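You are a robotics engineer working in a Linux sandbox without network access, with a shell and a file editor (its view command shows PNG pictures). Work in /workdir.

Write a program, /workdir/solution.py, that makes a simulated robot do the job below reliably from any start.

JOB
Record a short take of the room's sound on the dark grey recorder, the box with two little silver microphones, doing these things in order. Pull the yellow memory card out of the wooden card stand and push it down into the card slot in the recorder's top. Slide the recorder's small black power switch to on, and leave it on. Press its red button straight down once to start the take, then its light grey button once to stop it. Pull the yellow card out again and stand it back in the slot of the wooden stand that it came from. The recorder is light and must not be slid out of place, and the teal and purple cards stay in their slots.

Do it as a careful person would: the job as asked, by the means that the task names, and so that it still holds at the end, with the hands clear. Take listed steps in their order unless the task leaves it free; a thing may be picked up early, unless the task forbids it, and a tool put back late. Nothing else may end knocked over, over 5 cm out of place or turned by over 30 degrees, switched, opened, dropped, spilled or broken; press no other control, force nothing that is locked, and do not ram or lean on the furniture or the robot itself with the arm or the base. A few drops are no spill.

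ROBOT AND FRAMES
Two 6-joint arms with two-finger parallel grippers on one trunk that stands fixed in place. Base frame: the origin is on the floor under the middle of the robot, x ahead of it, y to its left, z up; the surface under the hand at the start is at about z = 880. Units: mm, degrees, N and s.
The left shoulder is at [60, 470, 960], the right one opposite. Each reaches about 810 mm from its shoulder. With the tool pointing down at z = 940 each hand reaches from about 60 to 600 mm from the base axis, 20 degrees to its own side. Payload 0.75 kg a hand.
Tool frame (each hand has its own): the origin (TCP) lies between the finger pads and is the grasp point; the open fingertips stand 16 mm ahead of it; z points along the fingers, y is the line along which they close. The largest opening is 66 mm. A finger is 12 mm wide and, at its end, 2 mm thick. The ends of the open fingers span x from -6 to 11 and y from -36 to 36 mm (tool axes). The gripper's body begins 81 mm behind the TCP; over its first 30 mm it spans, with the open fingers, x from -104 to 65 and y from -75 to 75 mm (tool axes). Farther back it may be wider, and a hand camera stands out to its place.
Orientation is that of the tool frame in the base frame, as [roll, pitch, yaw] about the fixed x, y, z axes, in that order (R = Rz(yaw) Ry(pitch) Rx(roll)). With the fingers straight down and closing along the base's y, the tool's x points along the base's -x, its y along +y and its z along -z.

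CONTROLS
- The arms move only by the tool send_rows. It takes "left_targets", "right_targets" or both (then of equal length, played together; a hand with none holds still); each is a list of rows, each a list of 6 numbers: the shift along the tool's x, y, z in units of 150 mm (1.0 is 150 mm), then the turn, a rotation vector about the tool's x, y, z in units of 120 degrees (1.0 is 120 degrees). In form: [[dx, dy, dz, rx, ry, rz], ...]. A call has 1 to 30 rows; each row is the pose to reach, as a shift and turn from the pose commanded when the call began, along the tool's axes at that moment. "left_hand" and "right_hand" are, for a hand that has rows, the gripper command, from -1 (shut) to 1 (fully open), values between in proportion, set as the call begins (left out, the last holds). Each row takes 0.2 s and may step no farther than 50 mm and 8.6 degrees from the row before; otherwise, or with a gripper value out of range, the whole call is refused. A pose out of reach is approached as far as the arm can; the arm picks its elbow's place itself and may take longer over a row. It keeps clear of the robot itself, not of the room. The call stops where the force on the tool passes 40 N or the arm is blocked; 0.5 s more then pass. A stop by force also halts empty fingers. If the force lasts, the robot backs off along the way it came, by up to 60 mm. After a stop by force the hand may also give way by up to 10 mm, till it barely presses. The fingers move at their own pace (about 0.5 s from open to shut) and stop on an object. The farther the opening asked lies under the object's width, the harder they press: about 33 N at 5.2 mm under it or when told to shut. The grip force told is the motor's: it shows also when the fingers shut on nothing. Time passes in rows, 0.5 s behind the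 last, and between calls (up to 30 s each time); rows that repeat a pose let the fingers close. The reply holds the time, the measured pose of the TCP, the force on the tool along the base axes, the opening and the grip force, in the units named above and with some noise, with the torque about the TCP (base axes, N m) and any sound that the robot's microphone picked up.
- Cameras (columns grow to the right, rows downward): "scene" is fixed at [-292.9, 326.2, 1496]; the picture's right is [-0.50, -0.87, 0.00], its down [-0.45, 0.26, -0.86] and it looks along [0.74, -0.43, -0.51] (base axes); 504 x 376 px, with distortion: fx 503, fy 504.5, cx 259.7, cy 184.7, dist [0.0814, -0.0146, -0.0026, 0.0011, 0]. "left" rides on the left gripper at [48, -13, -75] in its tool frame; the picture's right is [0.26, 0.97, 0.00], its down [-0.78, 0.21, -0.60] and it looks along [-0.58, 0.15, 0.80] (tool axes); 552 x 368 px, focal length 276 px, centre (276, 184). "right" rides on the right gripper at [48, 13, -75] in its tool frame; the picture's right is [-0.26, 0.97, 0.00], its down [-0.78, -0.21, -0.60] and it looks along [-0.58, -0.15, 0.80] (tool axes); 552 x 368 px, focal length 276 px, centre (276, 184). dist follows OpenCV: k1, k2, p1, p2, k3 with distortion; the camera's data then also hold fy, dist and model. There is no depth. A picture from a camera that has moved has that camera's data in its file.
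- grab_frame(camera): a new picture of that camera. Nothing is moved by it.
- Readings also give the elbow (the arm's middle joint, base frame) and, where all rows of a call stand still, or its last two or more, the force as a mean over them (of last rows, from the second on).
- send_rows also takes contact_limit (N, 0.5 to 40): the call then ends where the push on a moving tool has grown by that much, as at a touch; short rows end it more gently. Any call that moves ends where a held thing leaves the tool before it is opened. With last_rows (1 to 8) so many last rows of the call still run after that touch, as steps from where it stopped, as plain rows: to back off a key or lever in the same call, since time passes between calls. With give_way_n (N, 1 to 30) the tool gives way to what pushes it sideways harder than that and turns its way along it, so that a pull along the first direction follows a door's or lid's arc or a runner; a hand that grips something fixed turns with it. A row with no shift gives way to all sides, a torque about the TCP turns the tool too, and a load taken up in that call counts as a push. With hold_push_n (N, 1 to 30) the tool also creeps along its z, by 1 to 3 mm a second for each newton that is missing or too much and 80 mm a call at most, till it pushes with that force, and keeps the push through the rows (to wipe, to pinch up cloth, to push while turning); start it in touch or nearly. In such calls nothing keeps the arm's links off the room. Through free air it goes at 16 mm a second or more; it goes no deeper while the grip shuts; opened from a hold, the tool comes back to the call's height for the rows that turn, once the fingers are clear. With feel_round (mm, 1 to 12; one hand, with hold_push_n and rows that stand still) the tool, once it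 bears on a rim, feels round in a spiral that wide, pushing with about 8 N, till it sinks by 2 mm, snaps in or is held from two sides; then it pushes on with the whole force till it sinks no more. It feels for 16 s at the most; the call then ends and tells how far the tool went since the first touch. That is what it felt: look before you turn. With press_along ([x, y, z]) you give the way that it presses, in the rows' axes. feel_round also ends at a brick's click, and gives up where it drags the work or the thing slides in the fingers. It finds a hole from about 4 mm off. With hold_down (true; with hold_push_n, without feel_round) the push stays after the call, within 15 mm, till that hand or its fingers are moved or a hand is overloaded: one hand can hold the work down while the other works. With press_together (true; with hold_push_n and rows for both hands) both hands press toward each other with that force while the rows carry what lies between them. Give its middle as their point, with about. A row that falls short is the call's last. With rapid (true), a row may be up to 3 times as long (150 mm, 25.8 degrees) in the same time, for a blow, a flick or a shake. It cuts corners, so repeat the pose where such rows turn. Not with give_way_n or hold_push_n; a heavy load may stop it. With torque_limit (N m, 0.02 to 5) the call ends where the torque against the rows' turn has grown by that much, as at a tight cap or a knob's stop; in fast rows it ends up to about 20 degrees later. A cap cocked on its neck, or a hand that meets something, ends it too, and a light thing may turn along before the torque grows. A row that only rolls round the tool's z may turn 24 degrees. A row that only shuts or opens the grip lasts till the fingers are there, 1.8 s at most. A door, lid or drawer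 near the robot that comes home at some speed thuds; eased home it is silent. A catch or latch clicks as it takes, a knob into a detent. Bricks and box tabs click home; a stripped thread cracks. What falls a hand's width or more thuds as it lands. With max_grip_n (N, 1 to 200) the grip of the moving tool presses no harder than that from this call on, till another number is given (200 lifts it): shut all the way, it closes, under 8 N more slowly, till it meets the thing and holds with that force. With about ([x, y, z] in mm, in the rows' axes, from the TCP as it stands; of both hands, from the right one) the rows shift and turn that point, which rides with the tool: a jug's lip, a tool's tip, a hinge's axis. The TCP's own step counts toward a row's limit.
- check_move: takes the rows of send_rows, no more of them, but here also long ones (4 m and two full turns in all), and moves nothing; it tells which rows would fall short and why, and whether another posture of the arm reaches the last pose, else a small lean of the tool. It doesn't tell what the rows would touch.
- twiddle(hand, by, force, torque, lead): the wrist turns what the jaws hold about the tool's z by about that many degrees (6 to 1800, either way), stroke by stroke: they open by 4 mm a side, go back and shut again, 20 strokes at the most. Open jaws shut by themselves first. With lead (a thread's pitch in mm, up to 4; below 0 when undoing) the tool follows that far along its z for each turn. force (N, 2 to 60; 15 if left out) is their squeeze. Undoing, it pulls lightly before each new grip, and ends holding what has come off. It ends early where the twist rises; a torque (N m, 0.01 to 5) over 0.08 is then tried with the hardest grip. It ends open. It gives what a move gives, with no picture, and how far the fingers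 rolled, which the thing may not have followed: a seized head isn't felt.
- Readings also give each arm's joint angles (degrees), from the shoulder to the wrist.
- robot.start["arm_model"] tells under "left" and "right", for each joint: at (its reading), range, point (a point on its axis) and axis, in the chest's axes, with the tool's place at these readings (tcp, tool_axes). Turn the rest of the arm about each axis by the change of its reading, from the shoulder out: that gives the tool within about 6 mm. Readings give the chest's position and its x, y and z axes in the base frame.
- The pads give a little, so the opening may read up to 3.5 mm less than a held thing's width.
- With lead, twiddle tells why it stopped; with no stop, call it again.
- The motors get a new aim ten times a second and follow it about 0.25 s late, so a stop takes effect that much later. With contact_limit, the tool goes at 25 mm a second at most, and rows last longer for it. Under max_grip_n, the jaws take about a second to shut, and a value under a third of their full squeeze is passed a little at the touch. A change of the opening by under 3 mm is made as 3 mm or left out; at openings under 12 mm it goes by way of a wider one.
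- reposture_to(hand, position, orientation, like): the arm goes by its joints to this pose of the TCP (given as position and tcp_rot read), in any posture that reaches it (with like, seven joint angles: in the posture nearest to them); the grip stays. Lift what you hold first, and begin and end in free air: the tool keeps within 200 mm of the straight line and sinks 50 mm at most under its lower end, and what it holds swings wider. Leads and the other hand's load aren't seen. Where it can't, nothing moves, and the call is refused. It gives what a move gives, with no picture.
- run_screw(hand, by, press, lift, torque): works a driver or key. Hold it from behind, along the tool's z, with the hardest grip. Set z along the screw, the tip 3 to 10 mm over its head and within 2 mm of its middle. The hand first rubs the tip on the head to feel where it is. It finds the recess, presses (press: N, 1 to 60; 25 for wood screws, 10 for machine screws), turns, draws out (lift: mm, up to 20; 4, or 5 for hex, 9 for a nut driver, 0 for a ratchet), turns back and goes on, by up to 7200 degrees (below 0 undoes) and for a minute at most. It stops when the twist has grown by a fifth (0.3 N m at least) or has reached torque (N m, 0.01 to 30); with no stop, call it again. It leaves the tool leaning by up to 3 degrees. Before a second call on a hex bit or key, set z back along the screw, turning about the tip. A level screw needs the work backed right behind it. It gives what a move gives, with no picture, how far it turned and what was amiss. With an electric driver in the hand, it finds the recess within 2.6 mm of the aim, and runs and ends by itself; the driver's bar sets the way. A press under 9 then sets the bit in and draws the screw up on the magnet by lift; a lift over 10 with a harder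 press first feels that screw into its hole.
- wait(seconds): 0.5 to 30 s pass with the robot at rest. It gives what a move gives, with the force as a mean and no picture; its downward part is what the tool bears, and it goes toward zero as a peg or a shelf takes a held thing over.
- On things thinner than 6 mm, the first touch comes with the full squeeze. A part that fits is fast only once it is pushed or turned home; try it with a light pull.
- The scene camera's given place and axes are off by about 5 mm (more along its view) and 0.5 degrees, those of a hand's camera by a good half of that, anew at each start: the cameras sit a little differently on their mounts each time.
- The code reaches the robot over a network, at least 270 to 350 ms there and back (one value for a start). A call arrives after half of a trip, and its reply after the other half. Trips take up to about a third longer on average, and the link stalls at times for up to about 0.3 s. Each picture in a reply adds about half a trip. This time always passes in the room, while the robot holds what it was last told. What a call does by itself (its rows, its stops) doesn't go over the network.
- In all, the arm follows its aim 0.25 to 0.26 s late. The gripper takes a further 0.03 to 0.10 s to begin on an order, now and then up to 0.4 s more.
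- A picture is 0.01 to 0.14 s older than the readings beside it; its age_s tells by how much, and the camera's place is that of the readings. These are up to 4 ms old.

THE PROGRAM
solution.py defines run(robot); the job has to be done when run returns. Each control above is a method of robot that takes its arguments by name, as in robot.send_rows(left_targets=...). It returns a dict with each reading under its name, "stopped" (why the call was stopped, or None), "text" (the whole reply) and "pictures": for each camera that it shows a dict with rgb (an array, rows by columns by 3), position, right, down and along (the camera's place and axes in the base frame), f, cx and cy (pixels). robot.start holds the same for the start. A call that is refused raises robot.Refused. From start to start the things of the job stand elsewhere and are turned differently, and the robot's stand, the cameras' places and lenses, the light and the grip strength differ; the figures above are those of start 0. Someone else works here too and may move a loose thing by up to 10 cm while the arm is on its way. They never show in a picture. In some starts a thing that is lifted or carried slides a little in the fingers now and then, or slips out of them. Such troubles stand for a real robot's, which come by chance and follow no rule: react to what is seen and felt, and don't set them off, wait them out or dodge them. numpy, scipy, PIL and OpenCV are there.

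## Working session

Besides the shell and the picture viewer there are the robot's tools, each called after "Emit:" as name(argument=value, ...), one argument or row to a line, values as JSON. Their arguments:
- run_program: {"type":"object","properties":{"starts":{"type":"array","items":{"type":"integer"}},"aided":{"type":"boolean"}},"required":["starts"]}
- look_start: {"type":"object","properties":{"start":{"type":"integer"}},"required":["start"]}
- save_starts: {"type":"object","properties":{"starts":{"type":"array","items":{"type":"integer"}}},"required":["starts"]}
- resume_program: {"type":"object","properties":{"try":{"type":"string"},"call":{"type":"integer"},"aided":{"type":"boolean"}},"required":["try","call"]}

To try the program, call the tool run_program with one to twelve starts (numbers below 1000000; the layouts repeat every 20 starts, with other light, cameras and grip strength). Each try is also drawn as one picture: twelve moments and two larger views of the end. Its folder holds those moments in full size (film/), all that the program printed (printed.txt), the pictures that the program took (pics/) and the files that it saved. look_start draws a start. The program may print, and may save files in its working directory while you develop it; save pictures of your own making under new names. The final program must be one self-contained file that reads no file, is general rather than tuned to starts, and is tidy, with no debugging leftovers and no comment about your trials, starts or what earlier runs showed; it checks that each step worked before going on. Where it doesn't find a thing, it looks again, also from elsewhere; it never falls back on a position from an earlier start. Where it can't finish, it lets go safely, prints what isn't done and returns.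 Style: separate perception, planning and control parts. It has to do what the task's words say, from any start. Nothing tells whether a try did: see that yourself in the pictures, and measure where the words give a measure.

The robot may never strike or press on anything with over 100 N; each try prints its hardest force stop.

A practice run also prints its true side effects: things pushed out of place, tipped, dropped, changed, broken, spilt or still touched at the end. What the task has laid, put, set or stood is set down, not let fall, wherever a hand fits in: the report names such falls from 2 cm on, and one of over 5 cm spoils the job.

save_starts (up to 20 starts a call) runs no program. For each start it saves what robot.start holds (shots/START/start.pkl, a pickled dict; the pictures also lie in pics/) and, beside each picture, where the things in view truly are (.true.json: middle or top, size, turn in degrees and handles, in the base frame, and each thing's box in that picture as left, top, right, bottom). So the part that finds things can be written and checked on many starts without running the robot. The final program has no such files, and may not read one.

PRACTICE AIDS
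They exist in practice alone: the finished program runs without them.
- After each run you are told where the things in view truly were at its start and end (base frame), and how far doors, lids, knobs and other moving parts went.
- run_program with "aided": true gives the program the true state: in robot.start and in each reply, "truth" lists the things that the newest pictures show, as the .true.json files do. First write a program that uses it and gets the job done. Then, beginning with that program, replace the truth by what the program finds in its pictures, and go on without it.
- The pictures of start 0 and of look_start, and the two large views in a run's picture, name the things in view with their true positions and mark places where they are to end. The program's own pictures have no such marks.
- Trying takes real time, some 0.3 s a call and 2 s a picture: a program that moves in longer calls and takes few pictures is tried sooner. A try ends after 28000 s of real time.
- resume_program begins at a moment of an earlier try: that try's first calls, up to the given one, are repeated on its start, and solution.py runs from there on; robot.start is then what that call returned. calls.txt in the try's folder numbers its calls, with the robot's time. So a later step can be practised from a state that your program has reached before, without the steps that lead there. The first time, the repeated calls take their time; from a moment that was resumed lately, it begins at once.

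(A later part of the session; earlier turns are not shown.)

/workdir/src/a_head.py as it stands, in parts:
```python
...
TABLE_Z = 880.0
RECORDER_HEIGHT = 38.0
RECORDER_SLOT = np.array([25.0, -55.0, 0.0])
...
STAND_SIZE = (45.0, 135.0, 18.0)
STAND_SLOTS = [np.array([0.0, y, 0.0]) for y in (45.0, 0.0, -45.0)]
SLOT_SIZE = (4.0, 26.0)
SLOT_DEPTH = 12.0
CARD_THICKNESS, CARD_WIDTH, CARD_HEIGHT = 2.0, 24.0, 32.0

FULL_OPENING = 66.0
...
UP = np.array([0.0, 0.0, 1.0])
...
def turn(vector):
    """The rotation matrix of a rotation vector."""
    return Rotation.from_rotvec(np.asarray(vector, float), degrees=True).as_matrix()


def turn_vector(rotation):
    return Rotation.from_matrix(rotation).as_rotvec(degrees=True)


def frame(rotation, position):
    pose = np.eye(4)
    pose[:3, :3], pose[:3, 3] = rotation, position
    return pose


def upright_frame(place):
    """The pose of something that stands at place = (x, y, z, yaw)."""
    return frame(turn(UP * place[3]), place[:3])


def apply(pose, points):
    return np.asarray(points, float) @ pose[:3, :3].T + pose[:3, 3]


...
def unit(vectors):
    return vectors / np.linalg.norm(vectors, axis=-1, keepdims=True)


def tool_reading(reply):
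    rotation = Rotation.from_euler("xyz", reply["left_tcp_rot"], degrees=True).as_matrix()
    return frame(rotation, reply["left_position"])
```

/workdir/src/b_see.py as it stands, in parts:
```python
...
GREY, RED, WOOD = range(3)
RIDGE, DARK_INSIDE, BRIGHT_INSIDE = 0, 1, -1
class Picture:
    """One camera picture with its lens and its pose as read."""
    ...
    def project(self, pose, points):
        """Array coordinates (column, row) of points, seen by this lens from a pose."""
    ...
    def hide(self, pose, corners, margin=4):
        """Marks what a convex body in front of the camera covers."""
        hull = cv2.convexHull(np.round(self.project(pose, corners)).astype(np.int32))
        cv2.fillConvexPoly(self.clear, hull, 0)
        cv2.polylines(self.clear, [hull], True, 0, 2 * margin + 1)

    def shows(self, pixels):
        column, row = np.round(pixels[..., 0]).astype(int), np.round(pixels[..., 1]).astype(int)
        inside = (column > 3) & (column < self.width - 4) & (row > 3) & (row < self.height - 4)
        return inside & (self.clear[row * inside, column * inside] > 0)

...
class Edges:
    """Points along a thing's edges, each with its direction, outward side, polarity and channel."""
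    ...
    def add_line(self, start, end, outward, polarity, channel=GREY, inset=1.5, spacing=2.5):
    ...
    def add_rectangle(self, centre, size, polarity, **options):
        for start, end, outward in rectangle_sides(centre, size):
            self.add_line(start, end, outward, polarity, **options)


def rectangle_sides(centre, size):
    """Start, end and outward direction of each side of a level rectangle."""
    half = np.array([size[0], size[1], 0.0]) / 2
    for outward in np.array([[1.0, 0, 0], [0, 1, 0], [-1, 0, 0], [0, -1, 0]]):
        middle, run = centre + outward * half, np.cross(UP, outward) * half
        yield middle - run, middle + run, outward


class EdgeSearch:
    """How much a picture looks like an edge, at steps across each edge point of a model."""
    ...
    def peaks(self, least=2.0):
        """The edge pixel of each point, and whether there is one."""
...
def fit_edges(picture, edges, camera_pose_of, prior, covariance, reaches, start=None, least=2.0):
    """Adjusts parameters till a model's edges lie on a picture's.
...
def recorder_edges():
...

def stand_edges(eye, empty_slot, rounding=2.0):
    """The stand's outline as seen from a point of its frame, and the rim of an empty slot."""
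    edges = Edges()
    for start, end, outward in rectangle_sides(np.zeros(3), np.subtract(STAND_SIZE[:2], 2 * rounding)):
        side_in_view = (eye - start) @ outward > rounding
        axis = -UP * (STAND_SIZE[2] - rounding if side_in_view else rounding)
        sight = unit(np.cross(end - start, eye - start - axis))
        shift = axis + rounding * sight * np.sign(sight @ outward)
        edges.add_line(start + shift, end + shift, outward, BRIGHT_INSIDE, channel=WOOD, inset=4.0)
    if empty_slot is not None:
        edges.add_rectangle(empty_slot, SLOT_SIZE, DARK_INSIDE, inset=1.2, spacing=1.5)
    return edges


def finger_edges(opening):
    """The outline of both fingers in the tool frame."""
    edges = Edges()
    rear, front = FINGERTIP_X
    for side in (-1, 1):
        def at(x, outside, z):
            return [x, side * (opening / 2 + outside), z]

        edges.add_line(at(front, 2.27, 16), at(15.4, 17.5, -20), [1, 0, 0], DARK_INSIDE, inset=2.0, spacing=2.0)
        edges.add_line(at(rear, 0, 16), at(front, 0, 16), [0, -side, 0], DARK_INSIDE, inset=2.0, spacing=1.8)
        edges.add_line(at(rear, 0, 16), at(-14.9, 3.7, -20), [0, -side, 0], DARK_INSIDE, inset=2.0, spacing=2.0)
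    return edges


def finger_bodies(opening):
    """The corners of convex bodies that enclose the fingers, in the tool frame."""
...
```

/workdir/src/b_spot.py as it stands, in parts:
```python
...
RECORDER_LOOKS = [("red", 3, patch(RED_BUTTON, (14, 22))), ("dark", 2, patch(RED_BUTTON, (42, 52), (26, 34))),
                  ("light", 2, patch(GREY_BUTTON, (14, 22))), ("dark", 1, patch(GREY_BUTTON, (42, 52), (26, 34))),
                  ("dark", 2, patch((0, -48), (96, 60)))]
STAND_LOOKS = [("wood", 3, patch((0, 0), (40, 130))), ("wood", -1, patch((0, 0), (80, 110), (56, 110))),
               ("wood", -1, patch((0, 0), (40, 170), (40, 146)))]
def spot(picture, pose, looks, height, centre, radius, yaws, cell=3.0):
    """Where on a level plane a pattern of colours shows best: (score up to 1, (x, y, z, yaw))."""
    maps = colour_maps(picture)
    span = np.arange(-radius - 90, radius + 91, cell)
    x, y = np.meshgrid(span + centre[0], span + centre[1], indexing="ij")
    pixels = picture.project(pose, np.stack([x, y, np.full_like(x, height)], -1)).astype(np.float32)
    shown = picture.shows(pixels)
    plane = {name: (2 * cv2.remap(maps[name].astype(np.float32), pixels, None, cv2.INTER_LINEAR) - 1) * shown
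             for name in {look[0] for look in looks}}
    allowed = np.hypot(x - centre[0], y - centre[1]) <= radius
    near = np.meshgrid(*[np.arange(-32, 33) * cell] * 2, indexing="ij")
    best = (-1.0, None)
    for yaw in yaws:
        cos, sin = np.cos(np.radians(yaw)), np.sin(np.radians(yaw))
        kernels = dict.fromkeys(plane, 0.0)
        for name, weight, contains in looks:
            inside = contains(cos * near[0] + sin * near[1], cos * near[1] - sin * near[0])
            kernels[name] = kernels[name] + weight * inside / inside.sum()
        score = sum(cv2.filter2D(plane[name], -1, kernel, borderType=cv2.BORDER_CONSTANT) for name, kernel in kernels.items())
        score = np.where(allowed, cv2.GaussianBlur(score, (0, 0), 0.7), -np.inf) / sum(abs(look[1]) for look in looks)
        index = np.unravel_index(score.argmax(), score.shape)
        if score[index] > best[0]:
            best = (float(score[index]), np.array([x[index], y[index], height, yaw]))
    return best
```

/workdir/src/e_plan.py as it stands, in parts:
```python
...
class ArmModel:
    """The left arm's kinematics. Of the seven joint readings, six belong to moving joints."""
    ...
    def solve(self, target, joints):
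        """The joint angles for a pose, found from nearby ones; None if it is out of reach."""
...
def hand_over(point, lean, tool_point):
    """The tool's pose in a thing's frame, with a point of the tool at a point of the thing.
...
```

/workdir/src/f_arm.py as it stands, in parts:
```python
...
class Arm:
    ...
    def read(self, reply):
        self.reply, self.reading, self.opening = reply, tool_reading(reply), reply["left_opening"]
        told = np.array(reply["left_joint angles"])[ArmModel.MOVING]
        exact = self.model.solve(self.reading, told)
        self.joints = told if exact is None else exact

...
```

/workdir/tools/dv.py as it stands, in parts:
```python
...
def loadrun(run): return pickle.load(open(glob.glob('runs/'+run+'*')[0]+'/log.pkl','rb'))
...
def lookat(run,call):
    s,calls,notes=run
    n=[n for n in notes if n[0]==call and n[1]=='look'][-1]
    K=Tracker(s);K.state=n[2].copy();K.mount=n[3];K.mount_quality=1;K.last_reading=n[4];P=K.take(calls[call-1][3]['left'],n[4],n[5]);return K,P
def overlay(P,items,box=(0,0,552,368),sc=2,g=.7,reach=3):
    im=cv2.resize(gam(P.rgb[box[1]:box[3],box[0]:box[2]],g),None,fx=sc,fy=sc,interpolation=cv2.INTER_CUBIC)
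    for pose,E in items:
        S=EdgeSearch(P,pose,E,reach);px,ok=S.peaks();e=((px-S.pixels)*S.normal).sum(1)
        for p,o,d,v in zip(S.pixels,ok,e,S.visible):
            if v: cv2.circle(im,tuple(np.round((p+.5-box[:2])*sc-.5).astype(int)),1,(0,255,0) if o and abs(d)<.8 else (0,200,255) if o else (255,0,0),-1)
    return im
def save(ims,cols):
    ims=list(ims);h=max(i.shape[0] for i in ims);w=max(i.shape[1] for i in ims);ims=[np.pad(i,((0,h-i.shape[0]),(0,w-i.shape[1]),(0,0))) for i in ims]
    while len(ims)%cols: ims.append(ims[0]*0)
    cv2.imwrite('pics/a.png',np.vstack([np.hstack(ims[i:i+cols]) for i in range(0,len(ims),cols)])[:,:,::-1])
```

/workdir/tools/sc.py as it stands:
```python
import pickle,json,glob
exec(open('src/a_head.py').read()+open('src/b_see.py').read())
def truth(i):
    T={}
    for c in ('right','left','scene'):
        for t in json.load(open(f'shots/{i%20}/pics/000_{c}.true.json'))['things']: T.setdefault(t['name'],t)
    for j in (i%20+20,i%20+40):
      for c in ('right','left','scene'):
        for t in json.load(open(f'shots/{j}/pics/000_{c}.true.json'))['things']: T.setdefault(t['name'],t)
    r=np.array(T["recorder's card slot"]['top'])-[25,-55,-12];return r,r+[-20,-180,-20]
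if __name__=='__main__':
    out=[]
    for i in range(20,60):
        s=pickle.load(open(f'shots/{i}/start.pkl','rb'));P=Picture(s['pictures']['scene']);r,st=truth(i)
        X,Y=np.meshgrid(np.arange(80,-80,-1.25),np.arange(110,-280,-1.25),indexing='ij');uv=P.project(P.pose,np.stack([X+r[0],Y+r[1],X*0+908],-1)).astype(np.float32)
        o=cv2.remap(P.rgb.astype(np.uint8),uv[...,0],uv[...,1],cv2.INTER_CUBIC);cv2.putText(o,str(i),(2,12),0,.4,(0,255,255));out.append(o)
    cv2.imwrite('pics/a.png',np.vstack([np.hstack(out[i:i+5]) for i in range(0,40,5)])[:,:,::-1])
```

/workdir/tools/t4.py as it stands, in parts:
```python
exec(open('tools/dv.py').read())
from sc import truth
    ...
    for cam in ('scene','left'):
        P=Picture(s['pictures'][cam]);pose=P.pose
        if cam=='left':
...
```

View /workdir/pics/a.png

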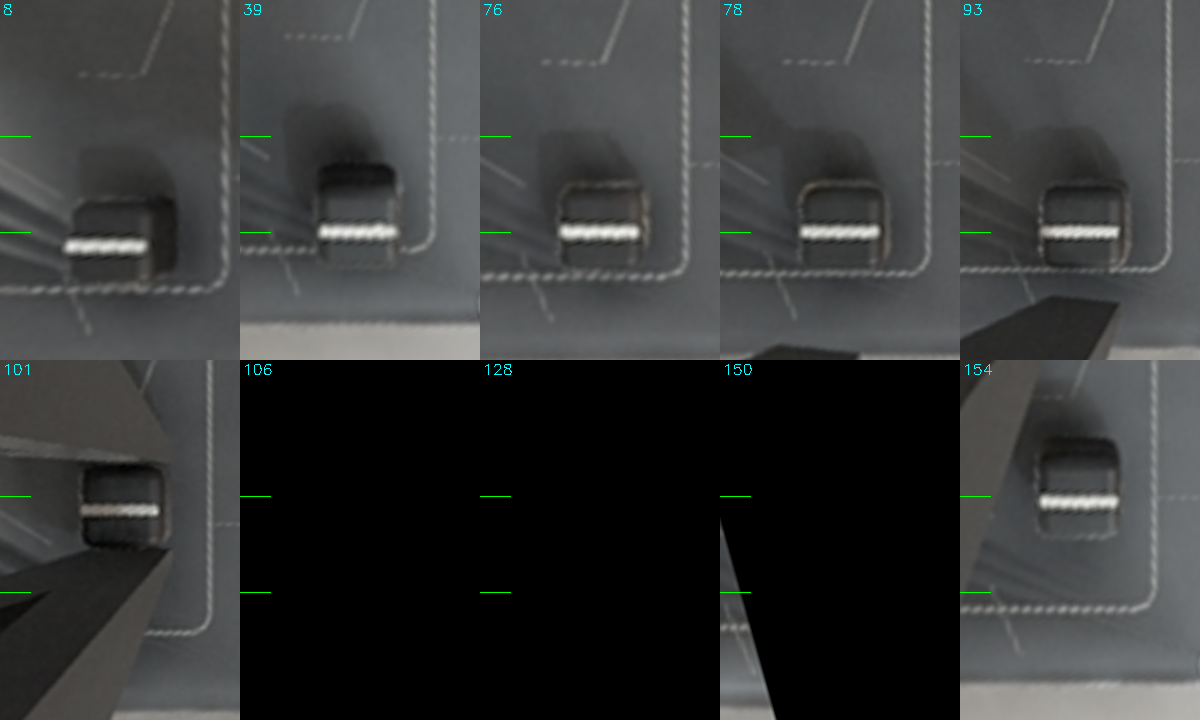

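```bash
cd /workdir; cp -r src src_ctx2; cat > src/c_track.py <<'E'
# ---------------------------------------------------------------------------- perception: tracking

class Thing:
    """A tracked thing: its height, its colours, and where its x, y and yaw lie in the tracker's state."""

    def __init__(self, name, first, height, looks):
        self.name, self.height, self.looks = name, height, looks
        self.own = np.arange(first, first + 3)
        self.indices = np.r_[0:4, self.own]

    def pose(self, table_z, x, y, yaw):
        return upright_frame([x, y, table_z + self.height, yaw])


RECORDER = Thing("recorder", 4, RECORDER_HEIGHT, RECORDER_LOOKS)
STAND = Thing("card stand", 7, STAND_SIZE[2], STAND_LOOKS)


class Tracker:
    """Keeps the things' places relative to the hand, from the hand camera's pictures.

    The TCP's position is taken as read. Its true orientation is the read one, turned by a small
    rotation. One Kalman filter estimates that rotation, the table's height and the things' places.
    """

    def __init__(self, start):
        self.last_reading = tool_reading(start)
        self.given_mount = np.linalg.inv(self.last_reading) @ Picture(start["pictures"]["left"]).pose
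        self.mount, self.mount_quality, self.backdrop = self.given_mount, 0.0, None
        self.state = np.r_[np.zeros(3), TABLE_Z, np.zeros(6)]
        self.covariance = np.diag(np.r_[4.0, 4.0, 4.0, 8.0, np.full(6, 50.0)] ** 2)
        self.empty_slot = None

    def true_pose(self, reading, error=None):
        return frame(turn(self.state[:3] if error is None else error) @ reading[:3, :3], reading[:3, 3])

    def reading_for(self, pose):
        return self.true_pose(pose, -self.state[:3])

    def pose(self, thing):
        return thing.pose(*self.state[thing.indices[3:]])

    def view(self, thing, picture):
        """The camera's pose in a thing's frame."""
        return np.linalg.inv(self.pose(thing)) @ self.true_pose(picture.reading) @ self.mount

    def calibrate(self, data):
        """Finds the camera's true place on the hand from the outline of the open fingers."""
        self.backdrop = data["rgb"] if self.backdrop is None else np.maximum(self.backdrop, data["rgb"])
        picture, edges = Picture({**data, "rgb": self.backdrop}), finger_edges(FULL_OPENING)

        def mount_of(x):
            return frame(turn(x[3:]) @ self.given_mount[:3, :3], self.given_mount[:3, 3] + x[:3])

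        spread = np.diag([20, 20, 20, 0.4, 0.4, 0.4]) ** 2
        starts = itertools.product((-5, 0, 5), (-2, 2), (-6, 0, 6), [0], [0], [0])
        fits = [fit_edges(picture, edges, mount_of, np.zeros(6), spread, (12, 6, 3, 2), s, least=6.0) for s in starts]
        offset, _, fitting, seen = max(fits, key=lambda fit: fit[2])
        if fitting / seen > self.mount_quality:
            self.mount, self.mount_quality = mount_of(offset), fitting / seen

    def take(self, data, reading, opening):
        """Prepares a new hand picture, and lets the estimates age with the way travelled."""
        if opening > FULL_OPENING - 0.5 and self.mount_quality < 0.92:
            self.calibrate(data)
        picture = Picture(data)
        picture.reading = reading
        for body in finger_bodies(opening):
            picture.hide(self.mount, body)
        step = np.linalg.inv(self.last_reading) @ reading
        way = np.linalg.norm(step[:3, 3]) + 3 * np.linalg.norm(turn_vector(step[:3, :3]))
        self.covariance += np.diag(np.r_[[0.1 + 0.003 * way] * 3, 0.0, [0.3 + 0.004 * way, 0.3 + 0.004 * way, 0.2] * 2] ** 2)
        for together in ([3], [4, 7], [5, 8]):
            self.covariance[np.ix_(together, together)] += (0.4 + 0.012 * way) ** 2
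        self.last_reading = reading
        return picture

    def doubt(self, thing, shift=2.0, yaw=1.0):
        """Allows for a thing having been nudged."""
        self.covariance[thing.own, thing.own] += np.square([shift, shift, yaw])

    def place(self, thing, place):
        """Starts afresh from a rough place (x, y, yaw)."""
        self.state[thing.own] = place
        self.covariance[thing.own, :] = self.covariance[:, thing.own] = 0.0
        self.doubt(thing, 20.0, 10.0)

    def glimpse(self, thing, picture, pose, centre, radius):
        """The score and the rough place of what looks most like a thing, near a place."""
        return spot(picture, pose, thing.looks, self.pose(thing)[2, 3], centre, radius, range(-90, 91, 10))

    def relocate(self, thing, picture):
        """Seeks a thing all over a hand picture; tells whether something like it shows."""
        camera = self.true_pose(picture.reading) @ self.mount
        score, place = self.glimpse(thing, picture, camera, camera[:2, 3], 200.0)
        self.last_score = score
        if score > 0.3:
            self.place(thing, place)
        return score > 0.3

    def refine(self, thing, picture, reaches=(8, 5, 3, 2)):
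        """Fits a thing near its expected place; tells whether it was there."""
        def camera_pose_of(x):
            return np.linalg.inv(thing.pose(*x[3:])) @ self.true_pose(picture.reading, x[:3]) @ self.mount

        edges = recorder_edges() if thing is RECORDER else stand_edges(self.view(STAND, picture)[:3, 3], self.empty_slot)
        block = np.ix_(thing.indices, thing.indices)
        prior, covariance = self.state[thing.indices], self.covariance[block]
        for shift in [(0, 0), (3, 0), (-3, 0), (0, 3), (0, -3)]:
            start = prior + np.r_[0, 0, 0, 0, shift, 0]
            fitted, information, fitting, seen = fit_edges(picture, edges, camera_pose_of, prior, covariance, reaches, start)
            self.quality = (fitting, seen)
            if fitting >= 30 and fitting >= 0.6 * seen:
                self.state += self.covariance[:, thing.indices] @ np.linalg.solve(covariance, fitted - prior)
                weight = np.linalg.inv(self.covariance)
                weight[block] += information
                self.covariance = np.linalg.inv(weight)
                return True
        return False


E
python - <<'E'
import re
p='/workdir/src/b_spot.py';s=open(p).read()
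s=s.replace("(score up to 1, (x, y, z, yaw))","(score up to 1, (x, y, yaw))").replace("np.array([x[index], y[index], height, yaw])","np.array([x[index], y[index], yaw])")
open(p,'w').write(s)
E
cat > tools/replay.py <<'E'
# re-run the tracker over a logged run
exec(open('tools/dv.py').read())
def replay(run,seq=None):
    s,c,n=run;K=Tracker(s);K.take(s['pictures']['left'],tool_reading(s),66);first=True
    for nt in n:
        if nt[1]!='look':continue
        if first:
            st=nt[2]
            if len(st)==11: K.place(RECORDER,st[[3,4,6]]);K.place(STAND,st[[7,8,10]])
            first=False
        P=K.take(c[nt[0]-1][3]['left'],nt[4],nt[5]);yield nt[0],K,P
E
python - <<'E'
exec(open('/workdir/tools/replay.py').read())
run=loadrun('011');ims=[]
for call,K,P in replay(run):
    th=STAND if call in (6,8,10,29,31,33,35) or call>=177 else RECORDER
    K.empty_slot=STAND_SLOTS[0] if call in(35,177) else None
    ok=K.refine(th,P);o=''
    if th is STAND:
        pose=K.view(STAND,P);E=stand_edges(pose[:3,3],K.empty_slot);S=EdgeSearch(P,pose,E,3);px,f=S.peaks();e=((px-S.pixels)*S.normal).sum(1)
        sc=np.abs(((P.project(pose,E.points+E.outward)-S.pixels)*S.normal).sum(1))
        for ch in (WOOD,GREY):
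          for d in ([1,0,0],[-1,0,0],[0,1,0],[0,-1,0]):
            m=f&(E.channel==ch)&(E.outward@d>.5)
            o+=' %5.2f'%np.median((e/sc)[m]) if m.sum()>1 else '     -'
    if th is STAND or call<5 or call in(37,39,173,175): print(call,th.name[:4],ok,K.quality,K.state,o)
E
```

```text
2 reco True (222, 230) [  1.46  -2.1   -0.07 883.26 445.46 232.84   2.22 424.01  50.02   0.  ] 
4 reco True (323, 362) [  1.68  -2.4   -1.51 883.65 444.93 232.16   0.97 423.77  49.96   0.  ] 
6 card True (49, 58) [  1.47  -2.67  -1.55 880.2  445.05 232.12   0.93 426.41  50.01   0.92]  -0.04 -0.04     -     -     -     -     -     -
8 card True (91, 92) [  1.46  -2.83  -1.6  881.31 444.8  232.16   0.88 426.1   53.89   0.88]   0.01  0.02 -0.01     -     -     -     -     -
10 card True (57, 57) [  1.42  -2.95  -1.84 881.72 445.2  231.87   0.7  426.59  53.4    0.73]   0.04  0.03 -0.02     -     -     -     -     -
29 card True (50, 50) [  1.39  -2.96  -1.88 881.8  445.24 231.86   0.71 426.64  53.35   0.79]   0.02 -0.00  0.02     -     -     -     -     -
31 card True (47, 47) [  1.36  -2.96  -1.89 881.47 445.33 231.88   0.72 426.81  53.37   0.86]  -0.03 -0.03     -     -     -     -     -     -
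33 card True (51, 52) [  1.33  -3.17  -2.04 881.31 444.64 231.86   0.66 425.96  53.35   1.01]  -0.04 -0.00     -     -     -     -     -     -
35 card True (116, 116) [  1.24  -3.16  -2.19 880.33 445.24 232.     0.54 426.58  53.5    0.84]  -0.05 -0.05  0.01     - -0.07 -0.08  0.00  0.14
37 reco True (60, 66) [  1.23  -3.34  -2.04 882.66 445.68 231.44   0.39 426.93  53.34   0.95] 
39 reco True (59, 70) [  1.3   -3.29  -1.97 882.79 445.66 231.89   0.42 426.94  53.7    0.99] 
173 reco True (55, 64) [  1.39  -2.46  -2.53 883.5  446.2  231.86   0.12 426.42  53.21   0.4 ] 
175 reco True (61, 68) [  1.38  -2.41  -2.55 883.02 446.75 231.98   0.17 426.82  53.3    0.4 ] 
177 card True (116, 116) [  1.21  -2.81  -2.55 879.72 446.56 232.01   0.16 425.65  53.67   0.52]  -0.06 -0.02  0.02     - -0.03 -0.09  0.06  0.24
179 card True (57, 57) [  1.28  -2.87  -2.44 881.12 445.4  231.99   0.2  424.22  53.68   0.58]   0.04  0.04     -     -     -     -     -     -
181 card True (56, 56) [  1.24  -2.91  -2.35 881.42 446.04 231.96   0.28 425.37  53.73   0.69]   0.04  0.02     -     -     -     -     -     -
191 card True (52, 52) [  1.23  -2.92  -2.37 881.68 446.07 231.95   0.28 425.41  53.7    0.73]   0.02  0.01     -     -     -     -     -     -
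210 card True (49, 49) [  1.22  -2.96  -2.38 881.61 446.33 231.96   0.27 425.79  53.7    0.72]   0.01 -0.01     -     -     -     -     -     -
214 card True (60, 61) [  1.18  -3.18  -2.33 881.27 445.49 231.96   0.31 424.89  53.76   0.87]  -0.03 -0.00  0.01     -     -     -     -     -
216 card True (48, 62) [  1.13  -3.16  -2.51 880.33 446.43 232.34   0.26 425.95  54.17   0.79]  -0.03 -0.24  0.04     -     -     -     -     -
```

```bash
cd /workdir; python - <<'E'
p='/workdir/src/b_see.py';s=open(p).read()
old=s[s.index("def stand_edges"):s.index("def finger_edges")]
new='''def stand_edges(eye, empty_slot, rounding=2.0, shaded=0.35):
    """The stand's outline as seen from a point of its frame, and the rim of an empty slot.

    The outermost strip of its rounded edges is shaded and doesn't show as wood.
    """
    edges = Edges()
    for start, end, outward in rectangle_sides(np.zeros(3), np.subtract(STAND_SIZE[:2], 2 * rounding)):
        side_in_view = (eye - start) @ outward > rounding
        axis = -UP * (STAND_SIZE[2] - rounding if side_in_view else rounding)
        sight = unit(np.cross(end - start, eye - start - axis))
        shift = axis + (rounding - shaded) * sight * np.sign(sight @ outward)
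        edges.add_line(start + shift, end + shift, outward, BRIGHT_INSIDE, channel=WOOD, inset=4.0)
    if empty_slot is not None:
        edges.add_rectangle(empty_slot, SLOT_SIZE, DARK_INSIDE, inset=1.2, spacing=1.5)
    return edges


def card_edges(eye):
    """The card's outline as seen from a point of its frame, whose origin is the middle of its foot."""
    edges, centre, half, axes = Edges(), UP * CARD_SIZE[2] / 2, CARD_SIZE / 2, np.eye(3)
    for (a, b), (side_a, side_b) in itertools.product(itertools.combinations(range(3), 2), itertools.product((-1, 1), repeat=2)):
        normal_a, normal_b, run = side_a * axes[a], side_b * axes[b], axes[3 - a - b] * half
        middle = centre + (normal_a + normal_b) * half
        if ((eye - middle) @ normal_a > 0) != ((eye - middle) @ normal_b > 0):
            short = run[0] > 0
            edges.add_line(middle - run, middle + run, normal_a + normal_b, DARK_INSIDE,
                           inset=0.8 if short else 2.0, spacing=0.5 if short else 2.0)
    return edges


def card_corners():
    return np.array(list(itertools.product((-0.5, 0.5), (-0.5, 0.5), (0, 1)))) * CARD_SIZE


'''
s=s.replace(old,new);open(p,'w').write(s)
p='/workdir/src/a_head.py';s=open(p).read()
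s=s.replace("CARD_THICKNESS, CARD_WIDTH, CARD_HEIGHT = 2.0, 24.0, 32.0","CARD_SIZE = np.array([2.0, 24.0, 32.0])");open(p,'w').write(s)
E
cat > /tmp/t.py <<'E'
exec(open('/workdir/tools/replay.py').read())
run=loadrun('011');ims=[];card=None
def fit_card(P,mount,card,spread):
    pivot=apply(np.linalg.inv(card),[3,0,12])*[0,1,1]
    def card_of(x):
        R=turn([x[3],0,0]);return card@frame(R,x[:3]+pivot-R@pivot)
    def cam(x): return np.linalg.inv(card_of(x))@mount
    x=np.zeros(4)
    for reaches in ((5,3),(3,2)):
        E=card_edges(cam(x)[:3,3])
        x,inf,f,seen=fit_edges(P,E,cam,np.zeros(4),np.diag(spread)**2,reaches,x)
    return card_of(x),x,inf,f,seen,E,cam(x)
for call,K,P in replay(run):
    th=STAND if call in (6,8,10,29,31,33,35) or call>=177 else RECORDER
    K.empty_slot=STAND_SLOTS[0] if call in(35,177) else None
    ok=K.refine(th,P)
    if call in(2,4,8,10,29,35,37,177,191): print(call,K.quality,K.state)
    if call in(29,171):
        card=np.linalg.inv(K.true_pose(P.reading))@K.pose(th)@frame(np.eye(3),(STAND_SLOTS[0] if th is STAND else RECORDER_SLOT)-[0,0,12]);card[1,3]=0
    if call in(33,35,37,50,177,181):
        Q=Picture(run[1][call-1][3]['left'])
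        for b in finger_bodies(2): Q.hide(K.mount,b,1)
        u=Q.project(K.mount,[[12,0,5],[-12,0,-3]]);cv2.line(Q.clear,*[tuple(int(round(a)) for a in v) for v in u],1,3)
        c,x,inf,f,seen,E,cam=fit_card(Q,K.mount,card,[.5,4,4,8])
        print('card',call,x,f,seen,np.sqrt(np.diag(np.linalg.inv(inf+np.diag([.5,4,4,8])**-2. if 0 else inf+np.diag(np.array([.5,4,4,8.])**-2)))))
        im=overlay(Q,[(cam,E)],(245,85,315,195),6);ims.append(im)
save(ims,3)
E
python /tmp/t.py
```

```text
2 (222, 230) [  1.46  -2.1   -0.07 883.26 445.46 232.84   2.22 424.01  50.02   0.  ]
4 (323, 362) [  1.68  -2.4   -1.51 883.65 444.93 232.16   0.97 423.77  49.96   0.  ]
8 (91, 91) [  1.52  -2.72  -1.52 883.75 445.41 232.19   0.96 426.22  53.86   0.96]
10 (56, 56) [  1.46  -2.84  -1.8  883.94 445.87 231.91   0.77 426.75  53.39   0.78]
29 (49, 49) [  1.42  -2.85  -1.84 883.67 445.92 231.87   0.77 426.84  53.32   0.85]
card 33 [-0.11  0.33 -1.12  0.39] 28 32 [0.15 0.12 0.79 0.63]
35 (115, 115) [  1.29  -3.13  -2.18 882.83 445.4  232.1    0.56 426.1   53.58   0.85]
card 35 [-0.08  0.37 -1.28  0.61] 32 32 [0.14 0.11 0.8  0.63]
37 (60, 66) [  1.31  -3.05  -2.09 883.12 445.47 231.57   0.36 426.08  53.47   0.88]
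card 37 [-0.11  0.32 -1.08  0.41] 32 32 [0.14 0.11 0.79 0.63]
card 50 [-0.14 -0.47 -1.34 -4.95] 28 33 [0.18 0.1  0.81 0.57]
177 (115, 115) [  1.31  -2.65  -2.56 882.06 446.49 232.05   0.17 424.93  53.77   0.48]
card 177 [-0.04  0.11 -1.71 -0.54] 28 39 [0.16 0.1  0.85 0.61]
card 181 [-0.11  0.08 -1.55 -0.73] 33 39 [0.16 0.1  0.84 0.59]
191 (50, 50) [  1.28  -2.79  -2.43 883.74 446.59 231.99   0.26 425.46  53.77   0.68]
```

View /workdir/pics/a.png

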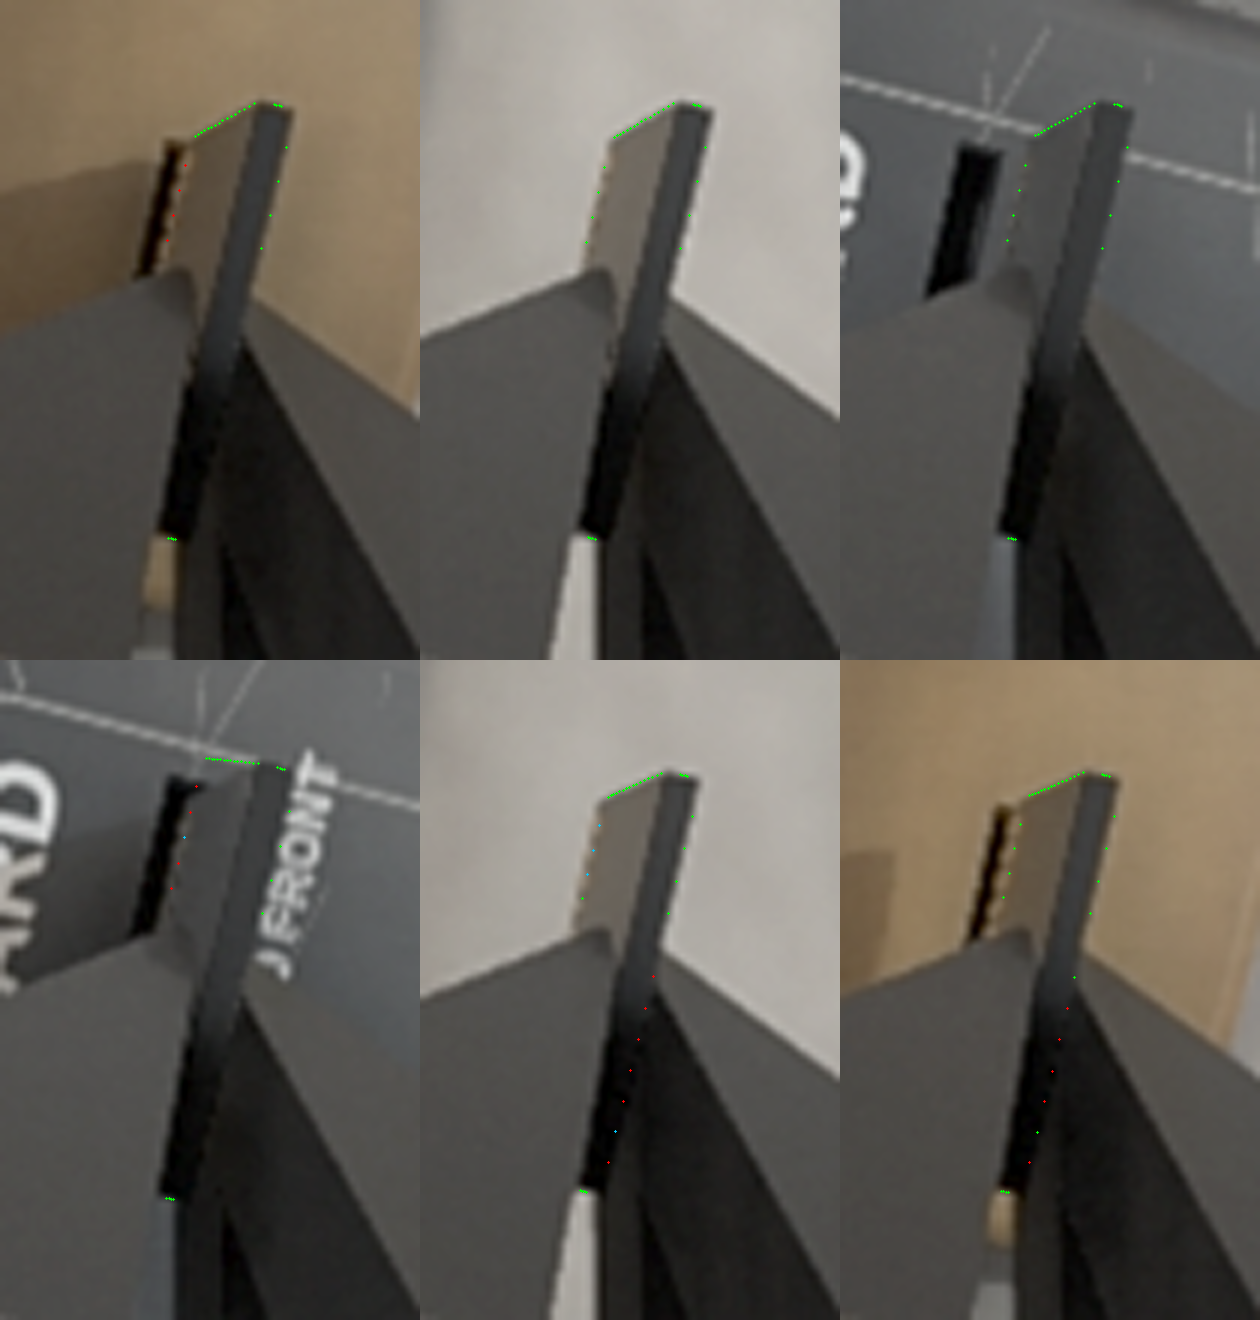

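```bash
cd /workdir; python - <<'E'
exec(open('tools/dv.py').read())
s,c,n=loadrun('011')
print([(i+1,c[i][2]['left_opening']) for i in range(105,112) if 'left_opening' in c[i][2]])
print(c[106][2]['text'][-900:])
M=ArmModel(s);j0=np.array(s['left_joint angles'])[M.MOVING]
from sc import truth
for i in (7,17,11,0,2,19):
    r,st=truth(i);o=[]
    for lean in (25,28,31,34,37):
        for p in (st+[0,45,8],st+[0,45,55]):
            j=M.solve(hand_over(p,lean,np.array([3,0,16.])),j0);o.append(None if j is None else int(j[2]))
    print(i,r,o)
# what the survey views show
K,P=lookat((s,c,n),2) if 0 else (Tracker(s),None)
for name,pt,lean,tilt,op in (('st',(-25,20,60),25,25,66),('st',(-20,35,65),25,25,66),('st',(-15,40,70),25,20,66),('st',(-20,30,70),15,25,66)):
    P=Picture(s['pictures']['left'])
    for b in finger_bodies(op): P.hide(K.mount,b)
    R=turn([0,-tilt,0])@hand_over(np.zeros(3),lean,np.zeros(3))[:3,:3];T=frame(R,np.array(pt)-R@[3,0,16]);cam=T@K.mount
    E=stand_edges(cam[:3,3],None);v=P.shows(P.project(cam,E.points))
    print(pt,lean,tilt,cam[:3,3],[int(v[E.outward@d>.5].sum()) for d in ([1,0,0],[-1,0,0],[0,1,0],[0,-1,0])],[ (P.project(cam,sl+[-1,0,10]).round(),bool(P.shows(P.project(cam,sl+[-1,0,10])))) for sl in STAND_SLOTS])
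E
```

```text
[(107, 0.0), (109, 0.0), (110, 0.0), (111, 0.0), (112, 0.0)]
clock: 125.7
left_position: [417.0, 288.7, 949.2]
left_tcp_rot: [176.9, -16.3, -86.5]
left_wrist_force: [3.2, -0.1, 6.6]
left_moment: [0.16, 0.38, -0.21]
left_opening: 0.0
left_gripper_force: 24.9
left_joint angles: [18.9, 8.8, 0.0, 102.1, 17.7, 66.7, 105.2]
left_elbow: [159.0, 435.9, 1246.9]
right_position: [299.1, -470.9, 1037.0]
right_tcp_rot: [179.9, -0.5, 179.7]
right_wrist_force: [-1.5, 0.2, -1.0]
right_moment: [0.03, 0.03, -0.03]
right_opening: 66.0
right_gripper_force: 0.0
right_joint angles: [-0.3, -22.2, 0.0, 116.7, 0.1, 86.0, 0.0]
right_elbow: [2.1, -470.1, 1259.9]
left joints allow a turn about the tool's z of: [280.0, -70.0]
chest position: [-0.2, -0.0, 959.9]
chest axes: [[1.0, 0.0, 0.0], [0.0, 1.0, 0.0], [0.0, 0.0, 1.0]]
7 [563. 180. 918.] [23, None, 32, None, 38, 25, 42, 33, 46, 39]
17 [546. 180. 918.] [38, 24, 43, 33, 47, 39, 51, 44, 54, 48]
11 [520. 180. 918.] [51, 43, 55, 48, 58, 52, 61, 56, 64, 59]
0 [444. 230. 918.] [86, 81, 88, 83, 90, 85, 92, 88, 94, 90]
2 [296. 180. 918.] [103, 98, 106, 101, 108, 103, 110, 106, 113, 108]
19 [301. 180. 918.] [102, 98, 105, 100, 107, 103, 110, 105, 112, 108]
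(-25, 20, 60) 25 25 [-56.02  17.   158.25] [47, 52, 16, 0] [(array([256., 176.]), True), (array([274.,  98.]), True), (array([294.,  10.]), True)]
(-20, 35, 65) 25 25 [-51.02  32.   163.25] [42, 47, 16, 0] [(array([273., 153.]), True), (array([292.,  74.]), True), (array([313., -15.]), False)]
(-15, 40, 70) 25 20 [-37.34  37.   170.58] [40, 46, 16, 0] [(array([276., 145.]), True), (array([295.,  66.]), True), (array([316., -21.]), False)]
(-20, 30, 70) 15 25 [-50.15   9.3  166.37] [38, 43, 16, 0] [(array([277., 143.]), True), (array([298.,  64.]), True), (array([324., -33.]), False)]
```

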